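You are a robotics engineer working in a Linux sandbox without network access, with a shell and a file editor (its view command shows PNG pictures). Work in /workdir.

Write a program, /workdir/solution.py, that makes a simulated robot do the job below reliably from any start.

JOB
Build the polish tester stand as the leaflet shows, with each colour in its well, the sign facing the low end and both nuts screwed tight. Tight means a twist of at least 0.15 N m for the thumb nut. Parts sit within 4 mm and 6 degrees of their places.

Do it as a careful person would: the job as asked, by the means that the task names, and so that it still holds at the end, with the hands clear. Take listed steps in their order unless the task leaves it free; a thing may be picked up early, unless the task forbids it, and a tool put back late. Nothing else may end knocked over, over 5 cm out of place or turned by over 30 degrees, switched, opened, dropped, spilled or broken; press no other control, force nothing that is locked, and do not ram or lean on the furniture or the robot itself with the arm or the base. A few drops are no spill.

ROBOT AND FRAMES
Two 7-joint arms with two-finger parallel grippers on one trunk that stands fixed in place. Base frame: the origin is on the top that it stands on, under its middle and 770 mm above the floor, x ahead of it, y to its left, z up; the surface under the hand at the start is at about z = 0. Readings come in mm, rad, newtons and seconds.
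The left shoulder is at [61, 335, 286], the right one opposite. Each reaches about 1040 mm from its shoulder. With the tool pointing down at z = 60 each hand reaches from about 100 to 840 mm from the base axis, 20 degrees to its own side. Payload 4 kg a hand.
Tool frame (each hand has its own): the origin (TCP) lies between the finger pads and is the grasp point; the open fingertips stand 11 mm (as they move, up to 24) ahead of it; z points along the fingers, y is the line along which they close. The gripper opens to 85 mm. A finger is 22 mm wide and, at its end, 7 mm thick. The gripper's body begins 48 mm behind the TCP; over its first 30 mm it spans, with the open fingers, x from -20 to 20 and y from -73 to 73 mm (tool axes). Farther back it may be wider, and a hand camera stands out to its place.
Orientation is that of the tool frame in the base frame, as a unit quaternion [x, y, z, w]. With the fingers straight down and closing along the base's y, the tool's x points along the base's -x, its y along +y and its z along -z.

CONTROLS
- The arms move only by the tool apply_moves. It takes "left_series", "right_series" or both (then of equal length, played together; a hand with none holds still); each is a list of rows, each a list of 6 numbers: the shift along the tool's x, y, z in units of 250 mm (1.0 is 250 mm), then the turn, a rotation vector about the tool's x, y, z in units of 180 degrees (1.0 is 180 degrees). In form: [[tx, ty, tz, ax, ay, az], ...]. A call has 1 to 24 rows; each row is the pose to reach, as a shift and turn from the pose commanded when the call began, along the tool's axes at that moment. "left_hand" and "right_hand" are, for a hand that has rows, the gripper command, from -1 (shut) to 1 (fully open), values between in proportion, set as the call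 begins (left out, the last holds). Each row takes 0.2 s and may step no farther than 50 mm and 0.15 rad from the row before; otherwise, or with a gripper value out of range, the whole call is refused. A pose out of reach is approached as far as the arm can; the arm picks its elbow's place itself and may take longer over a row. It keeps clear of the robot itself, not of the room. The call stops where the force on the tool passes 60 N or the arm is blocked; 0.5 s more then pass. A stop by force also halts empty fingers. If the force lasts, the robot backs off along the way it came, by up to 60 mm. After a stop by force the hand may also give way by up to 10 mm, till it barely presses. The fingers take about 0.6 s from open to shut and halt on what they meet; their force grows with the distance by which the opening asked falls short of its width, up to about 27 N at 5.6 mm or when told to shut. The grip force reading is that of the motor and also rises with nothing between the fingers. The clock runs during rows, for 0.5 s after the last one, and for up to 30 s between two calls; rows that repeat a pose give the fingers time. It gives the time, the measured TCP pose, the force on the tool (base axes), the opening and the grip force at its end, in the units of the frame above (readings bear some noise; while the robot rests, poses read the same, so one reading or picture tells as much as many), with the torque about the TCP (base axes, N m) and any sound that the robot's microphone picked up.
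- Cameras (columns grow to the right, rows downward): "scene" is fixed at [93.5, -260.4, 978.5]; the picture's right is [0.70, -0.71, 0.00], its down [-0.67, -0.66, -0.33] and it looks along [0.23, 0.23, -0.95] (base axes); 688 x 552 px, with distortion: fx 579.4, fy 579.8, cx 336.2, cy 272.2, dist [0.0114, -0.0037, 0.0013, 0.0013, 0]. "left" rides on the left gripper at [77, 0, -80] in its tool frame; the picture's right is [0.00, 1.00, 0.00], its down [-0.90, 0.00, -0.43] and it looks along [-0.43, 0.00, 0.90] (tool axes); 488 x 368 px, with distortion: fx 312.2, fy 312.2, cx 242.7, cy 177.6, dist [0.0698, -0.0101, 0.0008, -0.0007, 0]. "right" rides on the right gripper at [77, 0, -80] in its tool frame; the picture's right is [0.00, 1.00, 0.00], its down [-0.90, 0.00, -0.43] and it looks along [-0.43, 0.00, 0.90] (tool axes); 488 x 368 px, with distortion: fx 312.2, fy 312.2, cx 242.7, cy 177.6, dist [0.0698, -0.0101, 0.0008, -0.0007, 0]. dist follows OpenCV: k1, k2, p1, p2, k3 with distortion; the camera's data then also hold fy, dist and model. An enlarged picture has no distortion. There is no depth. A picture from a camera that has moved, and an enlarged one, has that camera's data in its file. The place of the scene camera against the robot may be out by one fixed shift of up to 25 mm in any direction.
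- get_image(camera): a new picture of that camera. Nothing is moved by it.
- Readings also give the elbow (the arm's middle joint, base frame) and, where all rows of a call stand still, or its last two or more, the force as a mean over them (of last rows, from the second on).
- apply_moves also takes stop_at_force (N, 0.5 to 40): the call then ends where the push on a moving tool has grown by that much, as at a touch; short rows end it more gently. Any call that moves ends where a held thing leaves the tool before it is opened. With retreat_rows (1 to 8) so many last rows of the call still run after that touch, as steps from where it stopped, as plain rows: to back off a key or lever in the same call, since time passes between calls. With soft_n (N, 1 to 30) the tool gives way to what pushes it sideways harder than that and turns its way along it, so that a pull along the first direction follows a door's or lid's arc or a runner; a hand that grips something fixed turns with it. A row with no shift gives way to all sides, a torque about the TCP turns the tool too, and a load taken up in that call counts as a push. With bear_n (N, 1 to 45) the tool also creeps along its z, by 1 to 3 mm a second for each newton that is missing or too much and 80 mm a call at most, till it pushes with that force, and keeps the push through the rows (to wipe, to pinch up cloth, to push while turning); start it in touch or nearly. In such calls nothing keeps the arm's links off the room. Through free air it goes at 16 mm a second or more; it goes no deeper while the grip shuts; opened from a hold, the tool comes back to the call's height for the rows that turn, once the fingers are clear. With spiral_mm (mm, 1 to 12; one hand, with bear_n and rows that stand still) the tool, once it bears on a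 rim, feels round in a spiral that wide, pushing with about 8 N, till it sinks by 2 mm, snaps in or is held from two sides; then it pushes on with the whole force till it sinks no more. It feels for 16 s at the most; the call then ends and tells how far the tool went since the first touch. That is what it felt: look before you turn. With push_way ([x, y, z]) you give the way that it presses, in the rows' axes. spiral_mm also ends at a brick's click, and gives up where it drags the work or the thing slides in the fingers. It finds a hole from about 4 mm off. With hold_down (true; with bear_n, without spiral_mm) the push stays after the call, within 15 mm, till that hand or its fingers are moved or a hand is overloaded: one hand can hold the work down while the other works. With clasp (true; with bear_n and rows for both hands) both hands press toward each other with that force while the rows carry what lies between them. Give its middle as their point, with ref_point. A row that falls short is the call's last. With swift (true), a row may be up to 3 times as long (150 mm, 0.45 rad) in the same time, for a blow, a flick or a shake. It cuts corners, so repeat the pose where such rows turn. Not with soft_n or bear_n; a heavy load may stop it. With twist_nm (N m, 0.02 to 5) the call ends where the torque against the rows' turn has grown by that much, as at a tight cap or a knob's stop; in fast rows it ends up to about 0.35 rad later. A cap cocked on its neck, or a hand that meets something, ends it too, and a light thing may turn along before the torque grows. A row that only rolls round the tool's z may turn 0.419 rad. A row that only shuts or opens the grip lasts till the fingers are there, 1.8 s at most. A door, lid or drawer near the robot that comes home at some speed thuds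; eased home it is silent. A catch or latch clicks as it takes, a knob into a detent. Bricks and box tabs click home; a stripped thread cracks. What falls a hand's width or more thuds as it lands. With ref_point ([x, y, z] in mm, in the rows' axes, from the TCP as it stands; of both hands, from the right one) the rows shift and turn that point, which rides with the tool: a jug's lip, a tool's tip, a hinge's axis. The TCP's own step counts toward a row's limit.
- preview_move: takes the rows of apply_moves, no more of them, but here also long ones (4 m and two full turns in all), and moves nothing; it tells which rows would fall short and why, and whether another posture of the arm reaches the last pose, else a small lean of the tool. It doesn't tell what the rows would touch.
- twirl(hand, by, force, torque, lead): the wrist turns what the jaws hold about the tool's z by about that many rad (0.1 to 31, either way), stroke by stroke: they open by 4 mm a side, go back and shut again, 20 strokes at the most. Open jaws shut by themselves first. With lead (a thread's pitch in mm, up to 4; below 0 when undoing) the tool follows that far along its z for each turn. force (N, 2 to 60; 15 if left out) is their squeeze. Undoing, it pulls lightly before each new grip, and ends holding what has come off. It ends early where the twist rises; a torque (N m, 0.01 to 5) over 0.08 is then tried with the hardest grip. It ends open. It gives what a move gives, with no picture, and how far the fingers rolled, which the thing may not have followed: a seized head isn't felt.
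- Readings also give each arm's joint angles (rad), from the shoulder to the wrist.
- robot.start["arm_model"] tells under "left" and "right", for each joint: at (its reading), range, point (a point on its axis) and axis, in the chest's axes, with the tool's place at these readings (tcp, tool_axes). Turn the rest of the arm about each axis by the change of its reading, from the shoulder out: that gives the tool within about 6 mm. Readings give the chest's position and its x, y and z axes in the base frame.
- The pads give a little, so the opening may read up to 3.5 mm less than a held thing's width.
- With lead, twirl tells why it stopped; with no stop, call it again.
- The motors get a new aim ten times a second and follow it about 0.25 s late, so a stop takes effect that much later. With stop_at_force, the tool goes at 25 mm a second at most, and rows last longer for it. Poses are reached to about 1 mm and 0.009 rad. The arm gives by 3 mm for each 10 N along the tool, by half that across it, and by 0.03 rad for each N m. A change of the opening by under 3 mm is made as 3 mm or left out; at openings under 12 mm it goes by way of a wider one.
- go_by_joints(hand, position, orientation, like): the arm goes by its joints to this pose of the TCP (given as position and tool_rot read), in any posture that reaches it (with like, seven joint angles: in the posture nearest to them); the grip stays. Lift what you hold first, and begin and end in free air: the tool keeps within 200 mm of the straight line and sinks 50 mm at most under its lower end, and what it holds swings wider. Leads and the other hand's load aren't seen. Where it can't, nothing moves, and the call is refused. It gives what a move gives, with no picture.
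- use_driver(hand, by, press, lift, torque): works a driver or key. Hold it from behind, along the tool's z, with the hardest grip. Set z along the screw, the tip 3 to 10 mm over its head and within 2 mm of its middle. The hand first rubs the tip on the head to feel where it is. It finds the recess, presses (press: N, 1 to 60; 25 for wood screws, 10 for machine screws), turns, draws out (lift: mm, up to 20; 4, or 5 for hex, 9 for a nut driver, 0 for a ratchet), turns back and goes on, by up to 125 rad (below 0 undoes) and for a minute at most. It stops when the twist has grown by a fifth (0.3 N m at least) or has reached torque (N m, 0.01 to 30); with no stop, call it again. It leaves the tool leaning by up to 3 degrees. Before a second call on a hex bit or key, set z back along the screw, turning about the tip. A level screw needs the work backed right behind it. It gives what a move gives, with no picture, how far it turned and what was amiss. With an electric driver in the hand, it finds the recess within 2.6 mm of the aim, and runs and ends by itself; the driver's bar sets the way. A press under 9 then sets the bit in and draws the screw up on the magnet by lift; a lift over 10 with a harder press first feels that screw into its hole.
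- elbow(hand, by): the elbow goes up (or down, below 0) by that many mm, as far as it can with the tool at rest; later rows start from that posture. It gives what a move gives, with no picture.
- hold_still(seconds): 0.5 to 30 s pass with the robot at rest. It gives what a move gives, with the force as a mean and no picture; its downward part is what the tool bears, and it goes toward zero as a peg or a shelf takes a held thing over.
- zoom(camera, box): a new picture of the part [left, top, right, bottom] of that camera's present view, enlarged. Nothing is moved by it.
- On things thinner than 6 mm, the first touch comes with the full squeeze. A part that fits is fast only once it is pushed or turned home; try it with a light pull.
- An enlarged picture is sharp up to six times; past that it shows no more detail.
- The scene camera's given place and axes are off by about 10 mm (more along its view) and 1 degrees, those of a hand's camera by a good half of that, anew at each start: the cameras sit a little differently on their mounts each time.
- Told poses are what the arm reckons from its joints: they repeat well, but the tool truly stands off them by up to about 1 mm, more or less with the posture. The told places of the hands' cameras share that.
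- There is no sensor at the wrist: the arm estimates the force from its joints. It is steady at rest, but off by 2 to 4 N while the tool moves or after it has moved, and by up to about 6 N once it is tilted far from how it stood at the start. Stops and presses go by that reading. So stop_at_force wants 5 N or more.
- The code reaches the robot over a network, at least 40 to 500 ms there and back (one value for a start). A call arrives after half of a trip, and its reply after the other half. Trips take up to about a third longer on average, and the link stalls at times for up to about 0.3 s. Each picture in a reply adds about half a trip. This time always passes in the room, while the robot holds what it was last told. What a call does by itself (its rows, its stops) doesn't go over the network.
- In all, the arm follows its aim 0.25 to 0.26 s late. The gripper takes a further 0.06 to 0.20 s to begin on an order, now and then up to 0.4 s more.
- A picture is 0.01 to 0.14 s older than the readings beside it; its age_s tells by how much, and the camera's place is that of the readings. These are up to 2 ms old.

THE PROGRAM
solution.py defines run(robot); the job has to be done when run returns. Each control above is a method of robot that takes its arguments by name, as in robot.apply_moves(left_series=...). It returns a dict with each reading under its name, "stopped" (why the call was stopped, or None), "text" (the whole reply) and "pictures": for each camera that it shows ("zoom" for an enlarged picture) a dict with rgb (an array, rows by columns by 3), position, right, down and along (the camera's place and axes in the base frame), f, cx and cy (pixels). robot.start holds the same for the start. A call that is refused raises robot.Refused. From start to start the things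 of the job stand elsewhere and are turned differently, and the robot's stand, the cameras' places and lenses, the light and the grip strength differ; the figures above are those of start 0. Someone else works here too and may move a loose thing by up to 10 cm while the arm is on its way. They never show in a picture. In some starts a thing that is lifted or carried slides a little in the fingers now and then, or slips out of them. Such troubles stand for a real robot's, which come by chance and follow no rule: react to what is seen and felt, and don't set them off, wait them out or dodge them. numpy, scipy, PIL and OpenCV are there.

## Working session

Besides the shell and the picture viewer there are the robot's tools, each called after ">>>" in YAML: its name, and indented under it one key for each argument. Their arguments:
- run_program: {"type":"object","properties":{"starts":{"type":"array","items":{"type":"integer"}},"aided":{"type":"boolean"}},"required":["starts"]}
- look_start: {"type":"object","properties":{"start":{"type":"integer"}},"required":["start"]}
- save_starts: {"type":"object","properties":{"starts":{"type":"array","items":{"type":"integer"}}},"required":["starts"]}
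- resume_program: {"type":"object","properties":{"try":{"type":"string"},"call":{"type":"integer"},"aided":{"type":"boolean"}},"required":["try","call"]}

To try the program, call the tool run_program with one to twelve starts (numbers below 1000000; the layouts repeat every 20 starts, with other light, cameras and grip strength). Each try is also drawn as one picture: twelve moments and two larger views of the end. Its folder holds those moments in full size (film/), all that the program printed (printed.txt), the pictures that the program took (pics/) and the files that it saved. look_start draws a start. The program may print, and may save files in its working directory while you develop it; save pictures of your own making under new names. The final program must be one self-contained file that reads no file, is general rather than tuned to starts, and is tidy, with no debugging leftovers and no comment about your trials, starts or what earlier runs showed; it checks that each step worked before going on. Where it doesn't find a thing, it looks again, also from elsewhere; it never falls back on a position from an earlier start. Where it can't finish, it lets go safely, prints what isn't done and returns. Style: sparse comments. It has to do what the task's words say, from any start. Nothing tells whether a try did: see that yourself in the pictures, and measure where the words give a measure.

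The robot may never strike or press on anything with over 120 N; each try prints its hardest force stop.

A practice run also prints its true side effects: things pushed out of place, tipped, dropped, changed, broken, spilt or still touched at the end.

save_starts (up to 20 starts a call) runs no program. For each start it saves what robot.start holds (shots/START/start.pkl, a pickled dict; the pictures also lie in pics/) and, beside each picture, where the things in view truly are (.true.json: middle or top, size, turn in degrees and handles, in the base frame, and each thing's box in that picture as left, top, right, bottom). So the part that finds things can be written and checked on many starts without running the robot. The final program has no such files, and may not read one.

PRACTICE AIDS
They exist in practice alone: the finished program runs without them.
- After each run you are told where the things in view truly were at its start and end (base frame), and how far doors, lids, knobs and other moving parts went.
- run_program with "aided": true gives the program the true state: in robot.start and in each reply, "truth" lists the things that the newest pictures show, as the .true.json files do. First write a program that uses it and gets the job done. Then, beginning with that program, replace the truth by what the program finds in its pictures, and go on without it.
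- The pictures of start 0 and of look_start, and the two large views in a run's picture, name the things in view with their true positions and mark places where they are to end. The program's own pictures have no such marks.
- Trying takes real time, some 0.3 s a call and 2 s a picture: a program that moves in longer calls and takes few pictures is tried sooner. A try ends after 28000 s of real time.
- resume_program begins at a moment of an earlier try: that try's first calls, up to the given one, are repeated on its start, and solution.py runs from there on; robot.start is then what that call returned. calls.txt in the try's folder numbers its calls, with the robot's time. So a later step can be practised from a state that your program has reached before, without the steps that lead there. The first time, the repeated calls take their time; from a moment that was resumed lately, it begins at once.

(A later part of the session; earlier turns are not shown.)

```bash
cd /workdir && cat src/h_job.py
```

```text
# ---------------------------------------------------------------- getting about

GLANCES = np.array([rz(roll) @ DOWN @ ry(pitch) @ rx(lean) for roll in rad(np.arange(0, 360, 15))
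                    for pitch in rad(np.arange(-3, 4) * 12.7) for lean in rad(np.arange(-3, 4) * 12.7)])
SIDESTEPS = np.concatenate([np.zeros((1, 3))] + [r * ring(12) for r in range(8, 100, 8)])
ESCAPES = 40 * unit(np.array([UP, -UP] + [d + rise * UP for d in ring(8) for rise in (-1, 0, 1)]))
DETOURS = sorted({(*np.rint(r * d[:2]), z) for d in ring(8) for r in (0, 40, 90, 150, 230) for z in (0, 70, 160)}, key=np.linalg.norm)
POSTS = np.array([far * unit(d + rise * UP) for d in ring(24)[1:11] for far, rise in ((430, 0.62), (530, 0.62), (640, 0.62), (680, 1.0))])


class Unfinished(Exception):
    """The job can't go on."""


class Mover:
    def __init__(self, robot):
        self.robot, self.scene, self.setbacks = robot, Scene(), 0
        self.arms = [Arm(robot, hand) for hand in HANDS]
        self.arms[0].other, self.arms[1].other = self.arms[::-1]

    def whim(self, *size):
        """Random costs that grow with the setbacks in a row, so that a way that fails isn't chosen again and again."""
        return np.random.default_rng(self.setbacks).random(size) * 0.4 * np.clip(self.setbacks - 1, 0, 4)

    def nearer(self, p):
        """The arm on whose side a point lies."""
        return self.arms[int(p[1] + 300 * np.diff(self.whim(2))[0] < 0)]

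    def ceiling(self, arm):
        """The height above which a hand may travel."""
        return 32 + max([FLOOR_Z + STUD_Z] + [b.heights[1] for b in self.scene.known(self.scene.leaflet, arm.held)])

    def leeway(self, arm, poses):
        """How much more than it must a hand, with its load, keeps from the fixtures and the other shoulder at these poses."""
        fixtures = self.scene.fixtures() + [arm.other.housing]
        load = clearance(carry(np.array(poses) @ arm.grasp, arm.held.shape.skin), 12, fixtures) if arm.held else 60
        return min(room_for(arm, poses, 85.0, 0.0, fixtures), load) - 18

    def eased(self, arm, T, shifts):
        """Pose T with the first of these shifts that brings it within reach and into open air."""
        poses = np.repeat(T[None], len(shifts), 0)
        poses[:, :3, 3] += shifts
        slack = arm.solve(poses)[1]
        return next((P for P in poses[slack > min(0.02, slack.max() - 0.01)] if self.leeway(arm, [P]) > 0), T)

    def column(self, arm, T):
        """The way up from pose T to above everything, as straight as the arm's reach allows."""
        rise = self.ceiling(arm) - arm.lowest(T)
        path, steps = [T], int(np.ceil(max(rise - 8, 0) / 45))
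        for _ in range(steps):
            path.append(self.eased(arm, at(z=rise / steps) @ path[-1], SIDESTEPS))
        return path

    def aloft(self, arm, T):
        return self.column(arm, T)[-1]

    def route(self, arm, start, goal):
        """The paths up, across above everything, and down. The way across bends round fixtures and, if it can, the other arm."""
        up, down = self.column(arm, start), self.column(arm, goal)[::-1]
        direct = np.array(arm.sweep(up[-1], down[0]))
        direct[1:-1, 2, 3] += np.maximum(0, self.ceiling(arm) - arm.lowest(direct[1:-1]))
        bulge = np.minimum(1, 2 * np.sin(np.linspace(0, np.pi, len(direct))))
        margins = lambda P: np.array([self.leeway(arm, P), 400 * arm.solve(P)[1].min() - 8, arm.spacing(P) - 25])
        needed, least = np.minimum(0, margins(direct[[0, -1]]) - 3), np.inf
        for shift in DETOURS:
            path = direct.copy()
            path[:, :3, 3] += np.outer(bulge, shift)
            cost = np.maximum(0, needed - margins(path)) @ (10, 10, 1) + np.linalg.norm(shift) / 20
            if cost < least:
                least, across = cost, list(path[1:])
            if least <= np.linalg.norm(shift) / 20:
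                break
        return up, across, down

    def follow(self, arm, route, gap):
        up, across, down = route
        if arm.is_cramped:
            if len(up) > 1:
                arm.go(up)
            arm.straighten()
            up, across, down = self.route(arm, arm.T, down[-1])
        arm.watching = False
        arm.go(up, across, down, gap=gap, brisk=len(up) == len(down) == 1)

    def travel(self, arm, goal, gap=None):
        """Takes a hand to a pose. The other arm gets out of the way first."""
        route = self.route(arm, arm.T, goal)
        if arm.spacing(sum(route, []), self.column(arm.other, arm.other.T)) < 30 + 20 * min(self.setbacks, 3):
            self.park(arm.other, sum(route, []))
            route = self.route(arm, arm.T, goal)
        self.follow(arm, route, gap)

    def vantage(self, arm, target, distance, along=None, twist=None, aim=-0.2, tries=None):
        """A pose from which the camera has the target in view, looking along a direction if one is given, or None."""
        eye = arm.camera @ arm.mount
        poses, rays = GLANCES.copy(), GLANCES[:, :3, :3] @ eye[:3, :3] @ unit([0, aim, 1])
        poses[:, :3, 3] = target - distance * rays - poses[:, :3, :3] @ eye[:3, 3]
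        farther = np.maximum(0, self.ceiling(arm) - arm.lowest(poses)) / np.maximum(-rays[:, 2], 0.1)
        poses[:, :3, 3] -= farther[:, None] * rays
        joints, slack = arm.solve(poses)
        cost = farther / 400 + 0.3 * np.abs(joints[:, 6] - (arm.joints[6] if twist is None else twist)) + 0.03 / (np.abs(slack) + 0.01)
        cost += np.maximum(0, 330 - np.linalg.norm((poses[:, :3, 3] - arm.other.shoulder)[:, :2], axis=1)) / 120 + self.whim(len(poses))
        cost += 1.5 * np.arccos(np.clip(-poses[:, 2, 2], -1, 1)) if along is None else 4 * np.linalg.norm(rays - unit(along), axis=1)
        ranked = poses[[k for k in np.argsort(cost) if slack[k] > 0.04]]
        return next((T for T in ranked[:tries] if self.leeway(arm, [T]) > 0), None)

    def behold(self, arm, target, distance, points=None, **wishes):
        """Goes to where a target can be seen from and takes a picture."""
        T = self.vantage(arm, np.asarray(target, float), distance, **wishes)
        if T is None:
            raise Setback("there is nowhere to look at it from")
        self.travel(arm, T)
        return arm.look(points, 30.0)

    def merit_as_watcher(self, arm, T, path, axis):
        """How well an arm at pose T keeps clear of the other one's path, sees the end of it, and looks along a level axis."""
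        eye, spot = place(T @ arm.camera, (0, 0, 0)), place(path[-1], (0, 0, 30)) + 30 * ring(6)
        hidden = [b.shape.hides(carry(inv(b.T), spot), place(inv(b.T), eye), 10) for b in arm.links(T)[:2] + arm.other.links(path[-1])]
        facing = 0.75 if axis is None else min(0.75, abs(unit((self.scene.centre - eye)[:2]) @ axis[:2]))
        return min(arm.spacing([T], path), 50) / 30 + facing - np.any(hidden, 0).mean()

    def park(self, arm, path, axis=None, insist=True):
        """Takes an arm to a post at its own side, with its camera on the stand. The other arm goes first if it bars the way."""
        posts = []
        for offset, whim in zip(POSTS * (1, arm.side, 1), self.whim(len(POSTS))):
            T = self.vantage(arm, self.scene.centre, np.linalg.norm(offset), -offset, twist=0, aim=0.35, tries=20)
            if T is not None:
                effort = np.linalg.norm(offset) + 0.3 * abs(offset[0]) + 0.2 * apart(arm.T, T)[0] + max(0, 200 - T[0, 3])
                posts.append((self.merit_as_watcher(arm, T, [arm.other.T, *path], axis) - effort / 2000 - whim / 2, T))
        if not posts:
            raise Setback(f"there is nowhere for the {arm.hand} arm to wait")
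        post = max(posts, key=lambda post: post[0])[1]
        route = self.route(arm, arm.T, post)
        if insist and arm.spacing(route[0] + route[1]) < min(12, arm.spacing([arm.T]) - 3):
            self.park(arm.other, sum(route, []), insist=False)
            route = self.route(arm, arm.T, post)
        self.follow(arm, route, None if arm.held or len(route[0]) > 1 else 85)
        arm.straighten()
        arm.watching, arm.axis = not arm.held, axis

    def post_watcher(self, arm, path, axis):
        """Has the other arm watch the stand, along a level axis if one is given, while this one follows a path to its work."""
        other = arm.other
        tried = axis is None or (other.axis is not None and abs(other.axis @ axis) > 0.95)
        if not other.watching or self.merit_as_watcher(other, other.T, path, None if tried else axis) < 2.1:
            self.park(other, path, axis)

    def sidestep(self, arm):
        """Takes a hand a step away from the rest of the robot, as far as the things round it allow."""
        things = self.scene.obstacles(arm.held)
        room = lambda T: min(room_for(arm, [T], arm.gap, arm.gap, things), 5 + 100 * min(0, arm.solve(T)[1]),
                             clearance(carry(T @ arm.grasp, arm.held.shape.skin), 5, things) if arm.held else 5)
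        for rank in range(4):
            steps, least = [at(*shift) @ arm.T for shift in ESCAPES], room(arm.T) - 0.5
            steps = [T for T in steps if all(room(between(arm.T, T, s)) > least for s in (0.25, 0.5, 0.75, 1))]
            steps.sort(key=lambda T: -min(arm.spacing([T]), self.leeway(arm, [T]) + 10))
            if rank >= len(steps) or not arm.play([steps[rank]] * 2):
                return

    def withdraw(self):
        """Backs the hands off from whatever they are close to."""
        for arm in self.arms:
            if arm.lowest(arm.T) < self.ceiling(arm) - 20:
                with suppress(Setback):
                    arm.go(at(z=25) @ arm.T if arm.held else arm.T @ at(z=-25))
        if any(arm.balked for arm in self.arms):
            for arm in self.arms:
                with suppress(Setback, self.robot.Refused):
                    self.sidestep(arm)
                arm.balked = False


# ---------------------------------------------------------------- looking for things

class Looker(Mover):
    def survey(self):
        scene = self.scene
        wide = [self.behold(arm, (310, 265 * arm.side - 35, 0), 540, along=-UP, twist=0, aim=0) for arm in self.arms[::-1]]
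        for _ in range(3):
            scene.base.T = search(wide, [Body(BASE, UPRIGHT, "brown")], headings_for(BASE, UPRIGHT), (100, -300), (520, 300), count=1)[0][1]
            x, y, _ = scene.base.middle
            close = []
            for arm in self.arms:
                wide.append(self.behold(arm, (330, y + 260 * arm.side - 30, 0), 540, along=-UP, twist=arm.side * QUARTER, aim=0))
                for twist in arm.side * np.array([QUARTER, 0, -QUARTER]):
                    close.append(self.behold(arm, (x, y, FLOOR_Z), 335, scene.base.points, along=-UP, twist=twist, aim=-0.05))
            wide.append(self.behold(arm, (x + 170, y - 40, 0), 520, along=(0.25, 0.1, -1), twist=0, aim=0))
            if self.calibrate(wide, close):
                break
        else:
            raise Unfinished("the base or its gold strip wasn't found")
        scene.find_all(wide)
        for y in (-330, 330, 0):
            if any(b.T is None for b in [scene.leaflet, *scene.boards, *scene.parts]):
                arm = self.nearer(np.array([400, y, 0]))
                wide.append(self.behold(arm, (340, y, 0), 560, along=-UP, twist=-arm.side * QUARTER, aim=0))
                scene.find_all(wide)
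        scene.map_table(wide)

    def calibrate(self, wide, close):
        """Finds how the cameras sit on the hands, and which way the base faces. Tells if that worked."""
        base, pairs = self.scene.base, []
        for view in close:
            seen = sight_base(view, base.T)
            pairs += [(view, base, *pair[2:]) for pair in pair_edges([view], [seen], [], 0.5)] if seen else []
        if any(sum(pair[0].arm is arm for pair in pairs) < 2 for arm in self.arms):
            return False
        groups = [[v for v in wide + close if v.arm is arm] for arm in self.arms]
        mounts = [Freedom(views, [v.told for v in views], (4, 4, 10), 0.4) for views in groups]
        freedoms = [*mounts, Freedom([base], base.T, (20, 20, 0.3), (0.05, 0.05, 5)), *(Freedom([v], v.told, 0.4, 0.08) for v in wide + close)]
        for trust in (100, 10, 1):
            adjust(pairs, freedoms, trust=trust)
        fit(wide + close, [base], freedoms, reaches=(3, 2, 1, 0.6))
        for arm, mount in zip(self.arms, mounts):
            arm.mount = pose(mount.moved[:3], turn(mount.moved[3:])) @ arm.mount
        for view in wide + close:
            view.T = view.told @ view.arm.mount
        front, back = (np.mean([gold_strip(v, base.T @ rz(a)) for v in close]) for a in (0, np.pi))
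        base.T = base.T @ rz(np.pi * (back > front))
        return agreement(close, base, within=1.0)[0] > 0.45 and abs(front - back) > 0.04

    def circle(self, target, distance):
        """Pictures of a place from above and from three sides."""
        arm = self.nearer(target)
        rays = [-UP] + [0.7 * d - UP for d in ring(3) * (-1, arm.side, 1)]
        return [self.behold(arm, target, distance, along=ray, aim=-0.1) for ray in rays]

    def seek(self, part, fallen=False):
        """Looks for a part round where it was last, lying in any way, then all over the table."""
        scene, (x, y, _) = self.scene, self.scene.base.middle
        if part.last is not None:
            target = np.r_[np.clip(part.last[:2], (130, -540), (560, 540)), 30]
            if not fallen and self.setbacks < 2:
                scene.locate(part, [self.behold(self.nearer(target), target, 420, aim=-0.1)], target[:2] - 150, target[:2] + 150)
            if part.T is None:
                scene.rediscover(part, self.circle(target, 400), target)
        for target in (x, y, 0), (310, y - 290, 0), (310, y + 270, 0), (200, 0, 0), (500, y - 250, 0), (500, y + 250, 0):
            if part.T is None:
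                arm = self.nearer(np.array(target))
                scene.locate(part, [self.behold(arm, target, 500, along=(0, s / 5, -1), twist=s * QUARTER, aim=-0.1) for s in (arm.side, -arm.side)])
                if part.T is not None:
                    target = part.middle
                    scene.rediscover(part, self.circle(target, 360), target)
        if part.T is None:
            raise Setback("it wasn't found")

    def find_stand(self, arm):
        for twist in (None, -arm.side * QUARTER, arm.side * QUARTER):
            if self.scene.follow_stand(self.behold(arm, self.scene.base.middle, 480, twist=twist)):
                return
        raise Setback("the stand isn't where it was")

    def read_sign(self, sign):
        """Looks at the sign's faces till it has seen the lettering, and turns its frame to suit."""
        faces = [sign.T, sign.T @ rz(np.pi)]
        for k in 2 * sorted((0, 1), key=lambda k: faces[k][0, 1] + 3 * faces[k][2, 1]):
            arm = self.nearer(sign.middle)
            view = self.behold(arm, sign.middle, 330, sign.points, along=0.6 * faces[k][:3, 1] - UP, aim=-0.05)
            trial = Body(SIGN, faces[k])
< truncated lines 262-304 >
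...es[:, 0]))[:, 2].max()


def watch_axis(part, tool):
    """The direction from which a long part's slide between the fingers shows."""
    return None if part.shape in ROUND else unit(tool[:3, 1] * (1, 1, 0))


class Job(Looker):
    fallen = hemmed = None

    # ---- taking and leaving

    def choose(self, part, final):
        """The next pick and place for a part: on its way to its seat, or else just out of the way."""
        scene, shape = self.scene, part.shape
        allowed = (lambda G: G[:, 2, 2] < -0.999) if shape is NUT and final else None
        way = lambda goals, spots: plan(self.arms, shape, part.T, goals, spots, scene.obstacles(part), self.whim, allowed)
        if final:
            leg = way([scene.seat(part)], []) or way([scene.seat(part)], scene.spots_for(part))
        else:
            leg = way(scene.spots_for(part), [])
        if leg is None:
            self.hemmed = part
            raise Setback("there is no way to take it")
        leg.final &= final
        return leg

    def take(self, part, final=True):
        scene, shape = self.scene, part.shape
        if shape is SIGN and final:
            self.read_sign(part)
        leg = self.choose(part, final)
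        arm, before = leg.arm, part.T
        far = self.behold(arm, part.middle, 330, twist=arm.solve(leg.start @ leg.G)[0][6])
        scene.update(far)
        if part.T is None or scene.settle(part, [far], scene.known(part, scene.leaflet)) < 0.2:
            part.T = before
            part.forget()
            raise Setback("it isn't where it was")
        if np.linalg.norm(part.middle - place(before, shape.middle)) > 25:
            raise Setback("it has been moved")
        leg = self.choose(part, final)
        arm, gap = leg.arm, opening(leg.width)
        if leg.final:
            self.post_watcher(arm, sum(self.route(arm, leg.start @ leg.G, leg.end @ leg.G), []), watch_axis(part, leg.end @ leg.G))
        self.travel(arm, leg.start @ leg.G @ at(z=-BACK), gap)
        if scene.study(part, [far, arm.look(part.points)]) < 0.35:
            part.forget()
            raise Setback("it doesn't look as expected")
        if scene.is_home(part):
            return
        T = nearest_twin(shape, part.T, leg.start)
        tool = T @ leg.G
        if apart(T, leg.start)[1] > 0.25 or room_for(arm, stations(tool), gap, leg.width, scene.obstacles(part)) < 0:
            raise Setback("it lies otherwise than it seemed")
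        arm.go(tool @ at(z=-BACK * 0.75))
        if arm.feel(tool, 9.0) and apart(arm.T, tool)[0] > 3:
            raise Setback("the fingers met something")
        arm.grip(0)
        if abs(arm.gap - leg.width) > 4:
            arm.grip(gap)
            part.forget()
            raise Setback("the fingers didn't shut on it")
        arm.held, arm.grasp, arm.leg, part.strokes = part, inv(leg.G), leg, 0
        arm.go(at(z=30) @ arm.T)

    def fit_load(self, arm, views):
        """Finds how the held part sits between the fingers, where it may have slid. Returns how well its edges agree."""
        share = self.scene.refit(arm.held, views, arm.T @ at(z=6), -UP)
        arm.grasp = inv(arm.T) @ arm.held.T
        return share

    def can_leave(self, arm, T):
        """Whether the arm can set its load down at pose T and get away."""
        tool = T @ inv(arm.grasp)
        poses, width = stations(tool), arm.leg.width
        return arm.solve(poses[:3])[1].min() > -0.03 and room_for(arm, poses, opening(width), width, self.scene.obstacles(arm.held)) > -0.5

    def release(self, arm):
        arm.held = None
        arm.grip(opening(arm.leg.width))
        arm.go(arm.T @ at(z=-BACK))

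    def landing(self, arm, spot):
        """The pose in which the load is set on a spot: squarely if the hand can make up for how it has slid, or else as it hangs."""
        if self.can_leave(arm, spot):
            return spot
        square, hung = (Body(arm.held.shape, T) for T in (spot, spot @ arm.leg.G @ arm.grasp))
        return at(z=square.heights[0] - hung.heights[0]) @ hung.T

    def put_down(self, arm):
        """Leaves the held part on a free spot."""
        scene, part = self.scene, arm.held
        spots = [] if arm.leg.final or arm.leg.end is None else [arm.leg.end]
        spots += [twin for T in scene.spots_for(part) for twin in twins(part.shape, T)]
        spot = next((T for squarely in (True, False) for T in spots if self.can_leave(arm, T if squarely else self.landing(arm, T))), None)
        if spot is None:
            raise Unfinished(f"there is nowhere to put the {part.name} down")
        arm.leg.abandon()
        T = self.landing(arm, spot)
        self.travel(arm, self.aloft(arm, T @ inv(arm.grasp)))
        scene.update(arm.look(), part)
        if not self.can_leave(arm, T) or min(b.gap_to(carry(T, part.shape.skin)) for b in scene.known(part)) < 5:
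            raise Setback("the spot isn't free")
        self.travel(arm, at(z=45) @ T @ inv(arm.grasp))
        self.fit_load(arm, [arm.look(part.points)])
        T = self.landing(arm, spot)
        if not arm.feel(at(z=15) @ T @ inv(arm.grasp), 7.0):
            arm.feel(at(z=-8) @ T @ inv(arm.grasp), 6.0, 1.5)
        if part.T[2, 3] - T[2, 3] > 17 + 7 * min(self.setbacks, 3):
            raise Setback("it met something on its way down")
        self.release(arm)
        part.T = spot
        if scene.settle(part, [arm.look(part.points, 25.0)], scene.known(part, scene.leaflet)) < 0.3:
            part.forget()

    # ---- fitting parts

    def aim(self, arm):
        """Measures the held part against the stand. Tells if the pictures leave no doubt."""
        part = arm.held
        views = self.both_views(arm, np.r_[part.points, carry(self.scene.seat(part), part.shape.edges[:, 0])])
        share = self.fit_load(arm, views)
        if share < 0.3 or (part.shape is NUT and not has_plain_top(views[0], part)):
            if arm.leg.doubted:
                arm.leg.abandon()
            arm.leg.doubted = True
            raise Setback("it doesn't look as expected between the fingers")
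        return share > 0.5

    def lower(self, arm, seat, entry, depth):
        """Brings the held part down to within some depth of its seat, working it in wherever it meets a rim."""
        part, tool, (across, along) = arm.held, seat @ inv(arm.grasp), self.scene.base.T[:3, :2].T
        if part.shape is SIDE:
            path = [seat @ at(x, y - 67, entry + z) @ rx(rad(a)) @ at(y=67) @ inv(arm.grasp) for x, y, z, a in LEAD_IN]
            if arm.feel(path[0], 10.0):
                return
            arm.play(path[1:], stop_at_force=12)
        elif arm.feel(at(z=entry + 4) @ tool, 10.0):
            return
        for _ in range(5):
            arm.feel(at(z=-3) @ tool, 7.0, 2.0)
            short, sweeps = shortfall(part, seat), [3 * along, 3.5 * across]
            if part.shape is BRACE:
                sweeps = [2.5 * along, 4 * along] if short > 18 else [4 * across, 6 * across]
            elif part.shape is NUT:
                sweeps += [2.3 * (along + across), 2.3 * (along - across)]
            if short < depth or part.shape is SIDE or not arm.wiggle(sweeps):
                break
            tool = at(*((arm.T @ arm.grasp)[:2, 3] - seat[:2, 3])) @ seat @ inv(arm.grasp)

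    def insert(self, arm):
        scene, part, leg = self.scene, arm.held, arm.leg
        entry = ENTRY[part.shape] + 20 * (part.shape is TRAY and part.slot[1, 3] < 0)
        depth = 6.7 if part.shape is NUT else 3.0
        seat = lambda: nearest_twin(part.shape, scene.seat(part), leg.end)
        above = lambda z: at(z=z) @ seat() @ inv(arm.grasp)
        self.travel(arm, self.aloft(arm, above(entry)))
        view = arm.look()
        in_place = scene.follow_stand(view)
        scene.update(view, part)
        if not in_place and not (arm.other.watching and scene.line_up(arm.other.look(scene.base.points, 35.0))):
            self.find_stand(arm.other)
        self.post_watcher(arm, self.column(arm, above(0))[::-1], watch_axis(part, above(0)))
        self.travel(arm, above(entry + 36))
        sure = self.aim(arm) and np.dot(apart(arm.T, above(entry + 36)), (1, 150)) < 5
        for attempt in range(5):
            if not self.can_leave(arm, seat()):
                break
            if attempt or not sure:
                clear = entry + 9 - part.heights[0] + seat()[2, 3]
                if clear > 2:
                    arm.go(at(z=clear) @ arm.T)
                arm.feel(above(entry + 9), 10.0)
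                self.aim(arm)
            self.lower(arm, seat(), entry, depth)
            if shortfall(part, seat()) < depth + 3:
                self.aim(arm)
                if shortfall(part, seat()) < depth:
                    return
        arm.go(at(z=entry + 9) @ arm.T)
        leg.abandon()
        raise Setback("it doesn't go in from this grip")

    def screw(self, nut):
        """Turns a nut that sits on its stud, in strokes that keep clear of the sign, till it is tight. Returns the arm that did it."""
        scene, width = self.scene, HOLDS[NUT][0][2]
        gap, hold = width + 9, at(z=8 + fingertip(width)) @ DOWN
        arc = lambda G: np.array([scene.seat(nut) @ G @ rz(a) for a in np.linspace(-STROKE / 2, STROKE / 2, 6)])
        ease = lambda arm, G: (min(arm.solve(arc(G))[1].min(), 0.25) - 0.1 * arm.watching
                               + min(room_for(arm, arc(G), gap, width, scene.obstacles(nut)), 2) / 10)
        arm, G = max(((arm, hold @ rz(a)) for arm in self.arms for a in (0, np.pi)), key=lambda way: ease(*way))
        self.post_watcher(arm, self.column(arm, arc(G)[0])[::-1], None)
        for _ in range(6):
            self.travel(arm, arc(G)[0] @ at(z=-BACK), gap)
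            views = self.both_views(arm, np.r_[nut.points, nut.points - 40 * UP])
            if not nut.strokes and scene.refit(nut, views, nut.T, UP) < 0.3:
                nut.forget()
            if not scene.is_home(nut):
                raise Setback("it isn't on its stud")
            if self.turn_nut(arm, nut, arc(G), width, gap):
                arm.go(arm.T @ at(z=-BACK))
                nut.T = scene.seat(nut)
                return arm
        raise Setback("it doesn't get tight")

    def turn_nut(self, arm, nut, arc, width, gap):
        """Gives a nut some strokes. It is tight if it bears a set torque, or if it is down and halts stroke after stroke."""
        arm.go(arc[0] @ at(z=-20))
        if arm.feel(arc[0], 9.0):
            raise Setback("the fingers met something")
        halts = 0
        for _ in range(7):
            arm.grip(0)
            if abs(arm.gap - width) > 4:
                arm.grip(gap)
                nut.forget()
                raise Setback("the fingers didn't shut on it")
            nut.strokes += 1
            if arm.play(list(arc[1:]), twist_nm=0.28):
                halts += nut.strokes > RUN_DOWN
                arm.roll(arc[1], gap)
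                if arm.tighten(0.2 if halts else 0.3) or halts > 3:
                    return True
            arm.roll(arc[0], gap)
        return False

    def confirm(self, part, arm):
        """Checks in close pictures that a part sits in its place, and counts it to the stand."""
        scene = self.scene
        if arm is None:
            arm = self.nearer(part.middle)
            self.behold(arm, part.middle, 300)
            self.post_watcher(arm, [arm.T], watch_axis(part, part.T @ rz(QUARTER * (part.shape is SIDE))))
        if not scene.verify(part, self.both_views(arm, part.points)):
            raise Setback("it doesn't sit in its place")
        self.setbacks = 0

    def advance(self, part):
        """Takes the next step toward having a part fitted."""
        scene = self.scene
        arm = next((arm for arm in self.arms if arm.held), None)
        if arm and arm.held is part and arm.leg.final:
            self.insert(arm)
            self.release(arm)
        elif arm:
            return self.put_down(arm)
        elif self.fallen:
            fallen, self.fallen = self.fallen, None
            near = np.linalg.norm((fallen.last - scene.base.middle)[:2]) < 230
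            with suppress(Setback):
                self.seek(fallen, True)
            return self.inspect() if near else None
        elif self.hemmed:
            hemmed, self.hemmed = self.hemmed, None
            neighbour = scene.neighbour(hemmed) if self.setbacks % 2 == 0 else None
            return self.take(neighbour, final=False) if neighbour else hemmed.forget()
        elif part.T is None:
            return self.seek(part)
        elif scene.is_home(part):
            self.find_stand(self.nearer(scene.base.middle))
            part.T = scene.seat(part)
        else:
            stray = next((p for p in scene.parts if p is not part and scene.is_in_the_way(p)), None)
            return self.take(stray or part, final=stray is None)
        self.confirm(part, self.screw(part) if part.shape is NUT else arm)

    def build(self):
        tries = Counter()
        while not self.attempt("survey", tries, self.survey):
            pass
        for _ in range(3):
            while todo := self.scene.todo():
                self.attempt(todo[0], tries, self.advance, todo[0])
            while not self.attempt("inspection", tries, self.inspect):
                pass
            if not self.scene.todo():
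                return
        raise Unfinished("the stand doesn't pass its inspection")

    def attempt(self, what, tries, step, *arguments):
        """Runs a step and tells if it went through."""
        name = getattr(what, "name", what)
        tries[what] += 1
        if tries[what] > (30 if isinstance(what, Body) else 4):
            raise Unfinished(f"too many attempts for the {name}")
        try:
            step(*arguments)
            return True
        except (Setback, self.robot.Refused) as why:
            print(f"{name}: {why}")
            self.fallen, self.setbacks = getattr(why, "part", self.fallen), self.setbacks + 1
            self.withdraw()
            return False

    def finish(self):
        """Lets go of whatever is still held and takes the hands clear."""
        for arm in self.arms:
            for _ in range(3):
                with suppress(Setback, Unfinished, self.robot.Refused):
                    if arm.held:
                        self.put_down(arm)
            with suppress(Setback, self.robot.Refused):
                if arm.held:
                    arm.feel(at(z=-arm.held.heights[0]) @ arm.T, 6.0, 20.0)
                    self.release(arm)
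        for arm in self.arms:
            with suppress(Setback, self.robot.Refused):
                arm.go(self.column(arm, arm.T), gap=None if arm.held else opening(min(arm.gap, 71)))


def run(robot):
    job = Job(robot)
    try:
        job.build()
    except Unfinished as why:
        print(f"Stopped: {why}. Not fitted: {', '.join(part.name for part in job.scene.todo()) or 'nothing that was seen'}.")
    job.finish()
```

```bash
cd /workdir && sed -n 258,308p src/h_job.py; sed -n 215,240p src/d_find.py; cat tmp/t88.py; cat tmp/off.py
```

```text
        for k in 2 * sorted((0, 1), key=lambda k: faces[k][0, 1] + 3 * faces[k][2, 1]):
            arm = self.nearer(sign.middle)
            view = self.behold(arm, sign.middle, 330, sign.points, along=0.6 * faces[k][:3, 1] - UP, aim=-0.05)
            trial = Body(SIGN, faces[k])
            if self.scene.settle(trial, [view], self.scene.known(sign, self.scene.leaflet)) < 0.3:
                sign.forget()
                raise Setback("it isn't where it was")
            if place(inv(trial.T), view.T[:3, 3])[1] < -40 and lettering(view, trial.T) > 35:
                sign.T = trial.T
                return
        raise Setback("its lettering wasn't seen")

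    def both_views(self, arm, points):
        """Close pictures of some points at the stand from the working hand and the watching one. The stand is fitted to them."""
        own = arm.look(points, 25.0)
        shown = self.scene.fit_stand([own], 4.0)
        if shown is not None and shown < 0.3:
            raise Setback("the stand doesn't look as expected")
        far = arm.other.look(points, 35.0)
        arm.other.watching = self.scene.line_up(far)
        return [own, far] if arm.other.watching else [own]

    def inspect(self):
        """Looks the stand over from all sides. Parts that don't sit as they should no longer count as fitted."""
        scene = self.scene
        views = self.circle(scene.base.middle + 60 * UP, 440)
        if not scene.follow_stand(views[0]):
            self.find_stand(views[0].arm)
        views = [view for view in views if scene.line_up(view)] or views
        for part in scene.order[::-1]:
            if part in scene.stand and not scene.is_pinned(part) and not scene.verify(part, views):
                print(f"{part.name}: it doesn't sit in its place")


# ---------------------------------------------------------------- the job

# How far above its seat a part meets what takes it.
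ENTRY = {SIDE: 14.0, BRACE: 36.0, TRAY: 14.0, BOTTLE: 12.0, SIGN: 19.0, NUT: 11.0}
# How a side enters its slot, one end first: shift across and along, height of that end over the rim, slant in degrees.
LEAD_IN = [(0, 2.5, 3, 2), (0, 2.5, -0.5, 2), (0, 2.5, -2.5, 2)] + [(x, 2.5, -2.5, 2) for x in (2, 4, 2, 0, -2, -4, -2, 0, 1.5, 0)]
LEAD_IN += [(0, 0, -2.5, 2), (0, -1.5, -2.5, 2), (0, -1.5, -4.5, 2), (0, -1.5, -7, 2), (0, -1, -7, 1), (0, 0, -7, 0)]
STROKE, RUN_DOWN = rad(110), 24     # the roll of one stroke, and more strokes than a nut needs to come down


def shortfall(part, seat):
    """How far the higher end of a part is above its seat."""
    return (part.points - carry(seat, part.shape.edges[:, 0]))[:, 2].max()


def watch_axis(part, tool):
    """The direction from which a long part's slide between the fingers shows."""
    us = np.arange(-76, 77, 2.0)
    rgb, P = sheet(view, T @ at(z=FLOOR_Z - 1), us, np.arange(-86, -78, 0.5))
    seen = view.sees(P[8], [])
    yellow = np.log((rgb[..., 1] + 10) / (rgb[..., 2] + 10))
    middle, ends = seen & (abs(us) < 41), seen & (abs(us) > 50)
    if middle.sum() < 20 or ends.sum() < 8:
        return 0.0
    return float((np.median(yellow[:, middle], 1) - np.median(yellow[:, ends], 1)).max())


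def has_plain_top(view, nut):
    """Whether the picture shows an even face, with no hole or flank, where the nut's top should be."""
    us = np.arange(-7, 7.1, 0.5)
    rgb, _ = sheet(view, nut.T @ at(z=NUT.hi[2]), us, us)
    slope = np.hypot(*np.gradient(cv2.GaussianBlur(np.log(rgb[..., 0] + rgb[..., 1] + 40), (0, 0), 1), 0.5))
    return np.percentile(slope[np.hypot(*np.meshgrid(us, us)) < 7], 90) < 0.2


def lettering(view, T):
    """How much the middle of the sign's -y face stands out from its margins."""
    us = np.arange(-35, 35.1, 0.5)
    rgb, _ = sheet(view, T @ at(y=-4) @ rx(QUARTER), us, np.arange(15, 46, 0.5))
    warm = rgb[..., 0] + rgb[..., 1] - 1.5 * rgb[..., 2]
    return float(np.percentile(warm[:, abs(us) < 17], 88) - np.percentile(warm[:, abs(us) > 25], 70))
exec(open('/workdir/tmp/off.py').read())
def six(T): return '(%.1f %.1f %.1f | %.1f %.1f %.1f)' % (*T[:3, 3], *np.degrees(turn_of(T)))
for a,b in ('rl',):
  o=Off('/workdir/runs/026_start199');o.built(2);sc=o.job.scene;part=sc.order[2]
  ims=[];grasp=None
  for own,far in [(97,98),(121,122),(125,126),(129,130),(141,142),(165,166),(174,175),(178,179),(186,187),(190,191),(196,197)]:
    V=o.view(own,a,gap=8);W=o.view(far,b,gap=85)
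    W.blinds+= [Body(finger_shape(8),V.tool),Body(HAND,V.tool)]
    if own in(97,121,165):
        seat=sc.seat(part);G=None
        G=at(z=22)@DOWN
        G=min((G@rz(q)@ry(rad(t))@at(z=13-fingertip(8)) for q in (0,np.pi) for t in (-15,15)),key=lambda G:apart(seat@G,V.tool)[1]);grasp=inv(G)
        w=o.view(own-2,a,gap=8);part.T=w.tool@grasp;print(sc.follow_stand(w),sc.base.middle)
    part.T=V.tool@grasp
    print(own,'%.2f'%sc.fit_stand([V],4.0),sc.line_up(W),'tool',six(inv(sc.seat(part)@G)@V.tool),end=' ')
    s=sc.refit(part,[V,W],V.tool@at(z=6),-UP);grasp=inv(V.tool)@part.T
    arm=V.arm;arm.held=part;arm.grasp=grasp;arm.leg=Leg(arm,G,8,None,None,True);tool=sc.seat(part)@inv(grasp);P=stations(tool)
    print('%.2f'%s,six(G@grasp),six(inv(sc.seat(part))@part.T),'%.1f'%shortfall(part,sc.seat(part)),'slack %.2f room %.1f'%(arm.solve(P[:3])[1].min(),room_for(arm,P,22,8,sc.obstacles(part))),'%.1f'%room_for(arm,stations(sc.seat(part)@G),22,8,sc.obstacles(part)))
    if own in(125,141,174,196):ims+=[draw(V,[part]+sc.stand,1.3),draw(W,[part]+sc.stand,1.3)]
grid(ims,3)
# offline scene + views for runs without hooks
exec(open('/workdir/dev.py').read())
from PIL import Image
class R0:
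    Refused=Exception
    def __init__(s,n):s.start=pickle.load(open(f'/workdir/shots/{n}/start.pkl','rb'))
class Off:
    def __init__(s,d):
        s.d=d;n=int(d.split('start')[1]);s.job=Job(R0(n))
        calls=[l.split() for l in open(d+'/calls.txt')]
        z=[int(c[0]) for c in calls if c[-1]=='zoom']
        s.files=dict(zip(z,sorted(glob.glob(d+'/pics/*_zoom.png'),key=lambda f:int(os.path.basename(f).split('_')[0]))))
        s.z=z;cache=f'/workdir/tmp/off_{n}.pkl';job=s.job
        if not os.path.exists(cache):
            it=iter(z)
            job.behold=lambda arm,*a,**k:s.view(next(it),arm,85)
            job.survey();sc=job.scene
            pickle.dump(([(a.mount,a.wood) for a in job.arms],[b.T for b in [sc.base,sc.leaflet,*sc.boards,*sc.parts]],[(r.shape is RACKS[SIDE],r.T) for r in sc.racks],sc.bare),open(cache,'wb'))
        A,B,K,bare=pickle.load(open(cache,'rb'));sc=job.scene
        for a,(m,w) in zip(job.arms,A):a.mount,a.wood=m,w
        for b,T in zip([sc.base,sc.leaflet,*sc.boards,*sc.parts],B):b.T=T
        sc.racks=[Body(RACKS[SIDE if k else BRACE],T) for k,T in K];sc.bare=bare
    def pic(s,n):
        f=s.files[n];return dict(json.load(open(f[:-3]+'json')),rgb=np.array(Image.open(f).convert('RGB')))
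    def view(s,n,arm=None,gap=85):
        p=s.pic(n)
        if isinstance(arm,str):arm=s.job.arms['lr'.index(arm)]
        if arm is None:
            def miss(a):
                v=View(p,np.eye(4),[]);w=wood_tone(v,a.wood,False)
                return np.linalg.norm((w-a.wood)[1:])+(a.solve(camera_pose(p)@inv(a.camera))[1]<-0.1)
            arm=min(s.job.arms,key=miss)
        T=camera_pose(p)@inv(arm.camera)
        v=View(p,arm.mount,[Body(finger_shape(round(gap)),T)]+arm.links(T)[:2]+arm.other.links(arm.other.T)[:1])
        v.arm,v.tool=arm,T;v.wood=wood_tone(v,tone(WOOD) if arm.wood is None else arm.wood,arm.wood is not None)
        if arm.wood is None:arm.wood=v.wood
        return v
    def built(s,k):
        sc=s.job.scene;sc.stand=[sc.base]+sc.order[:k];sc.set_stand()
```

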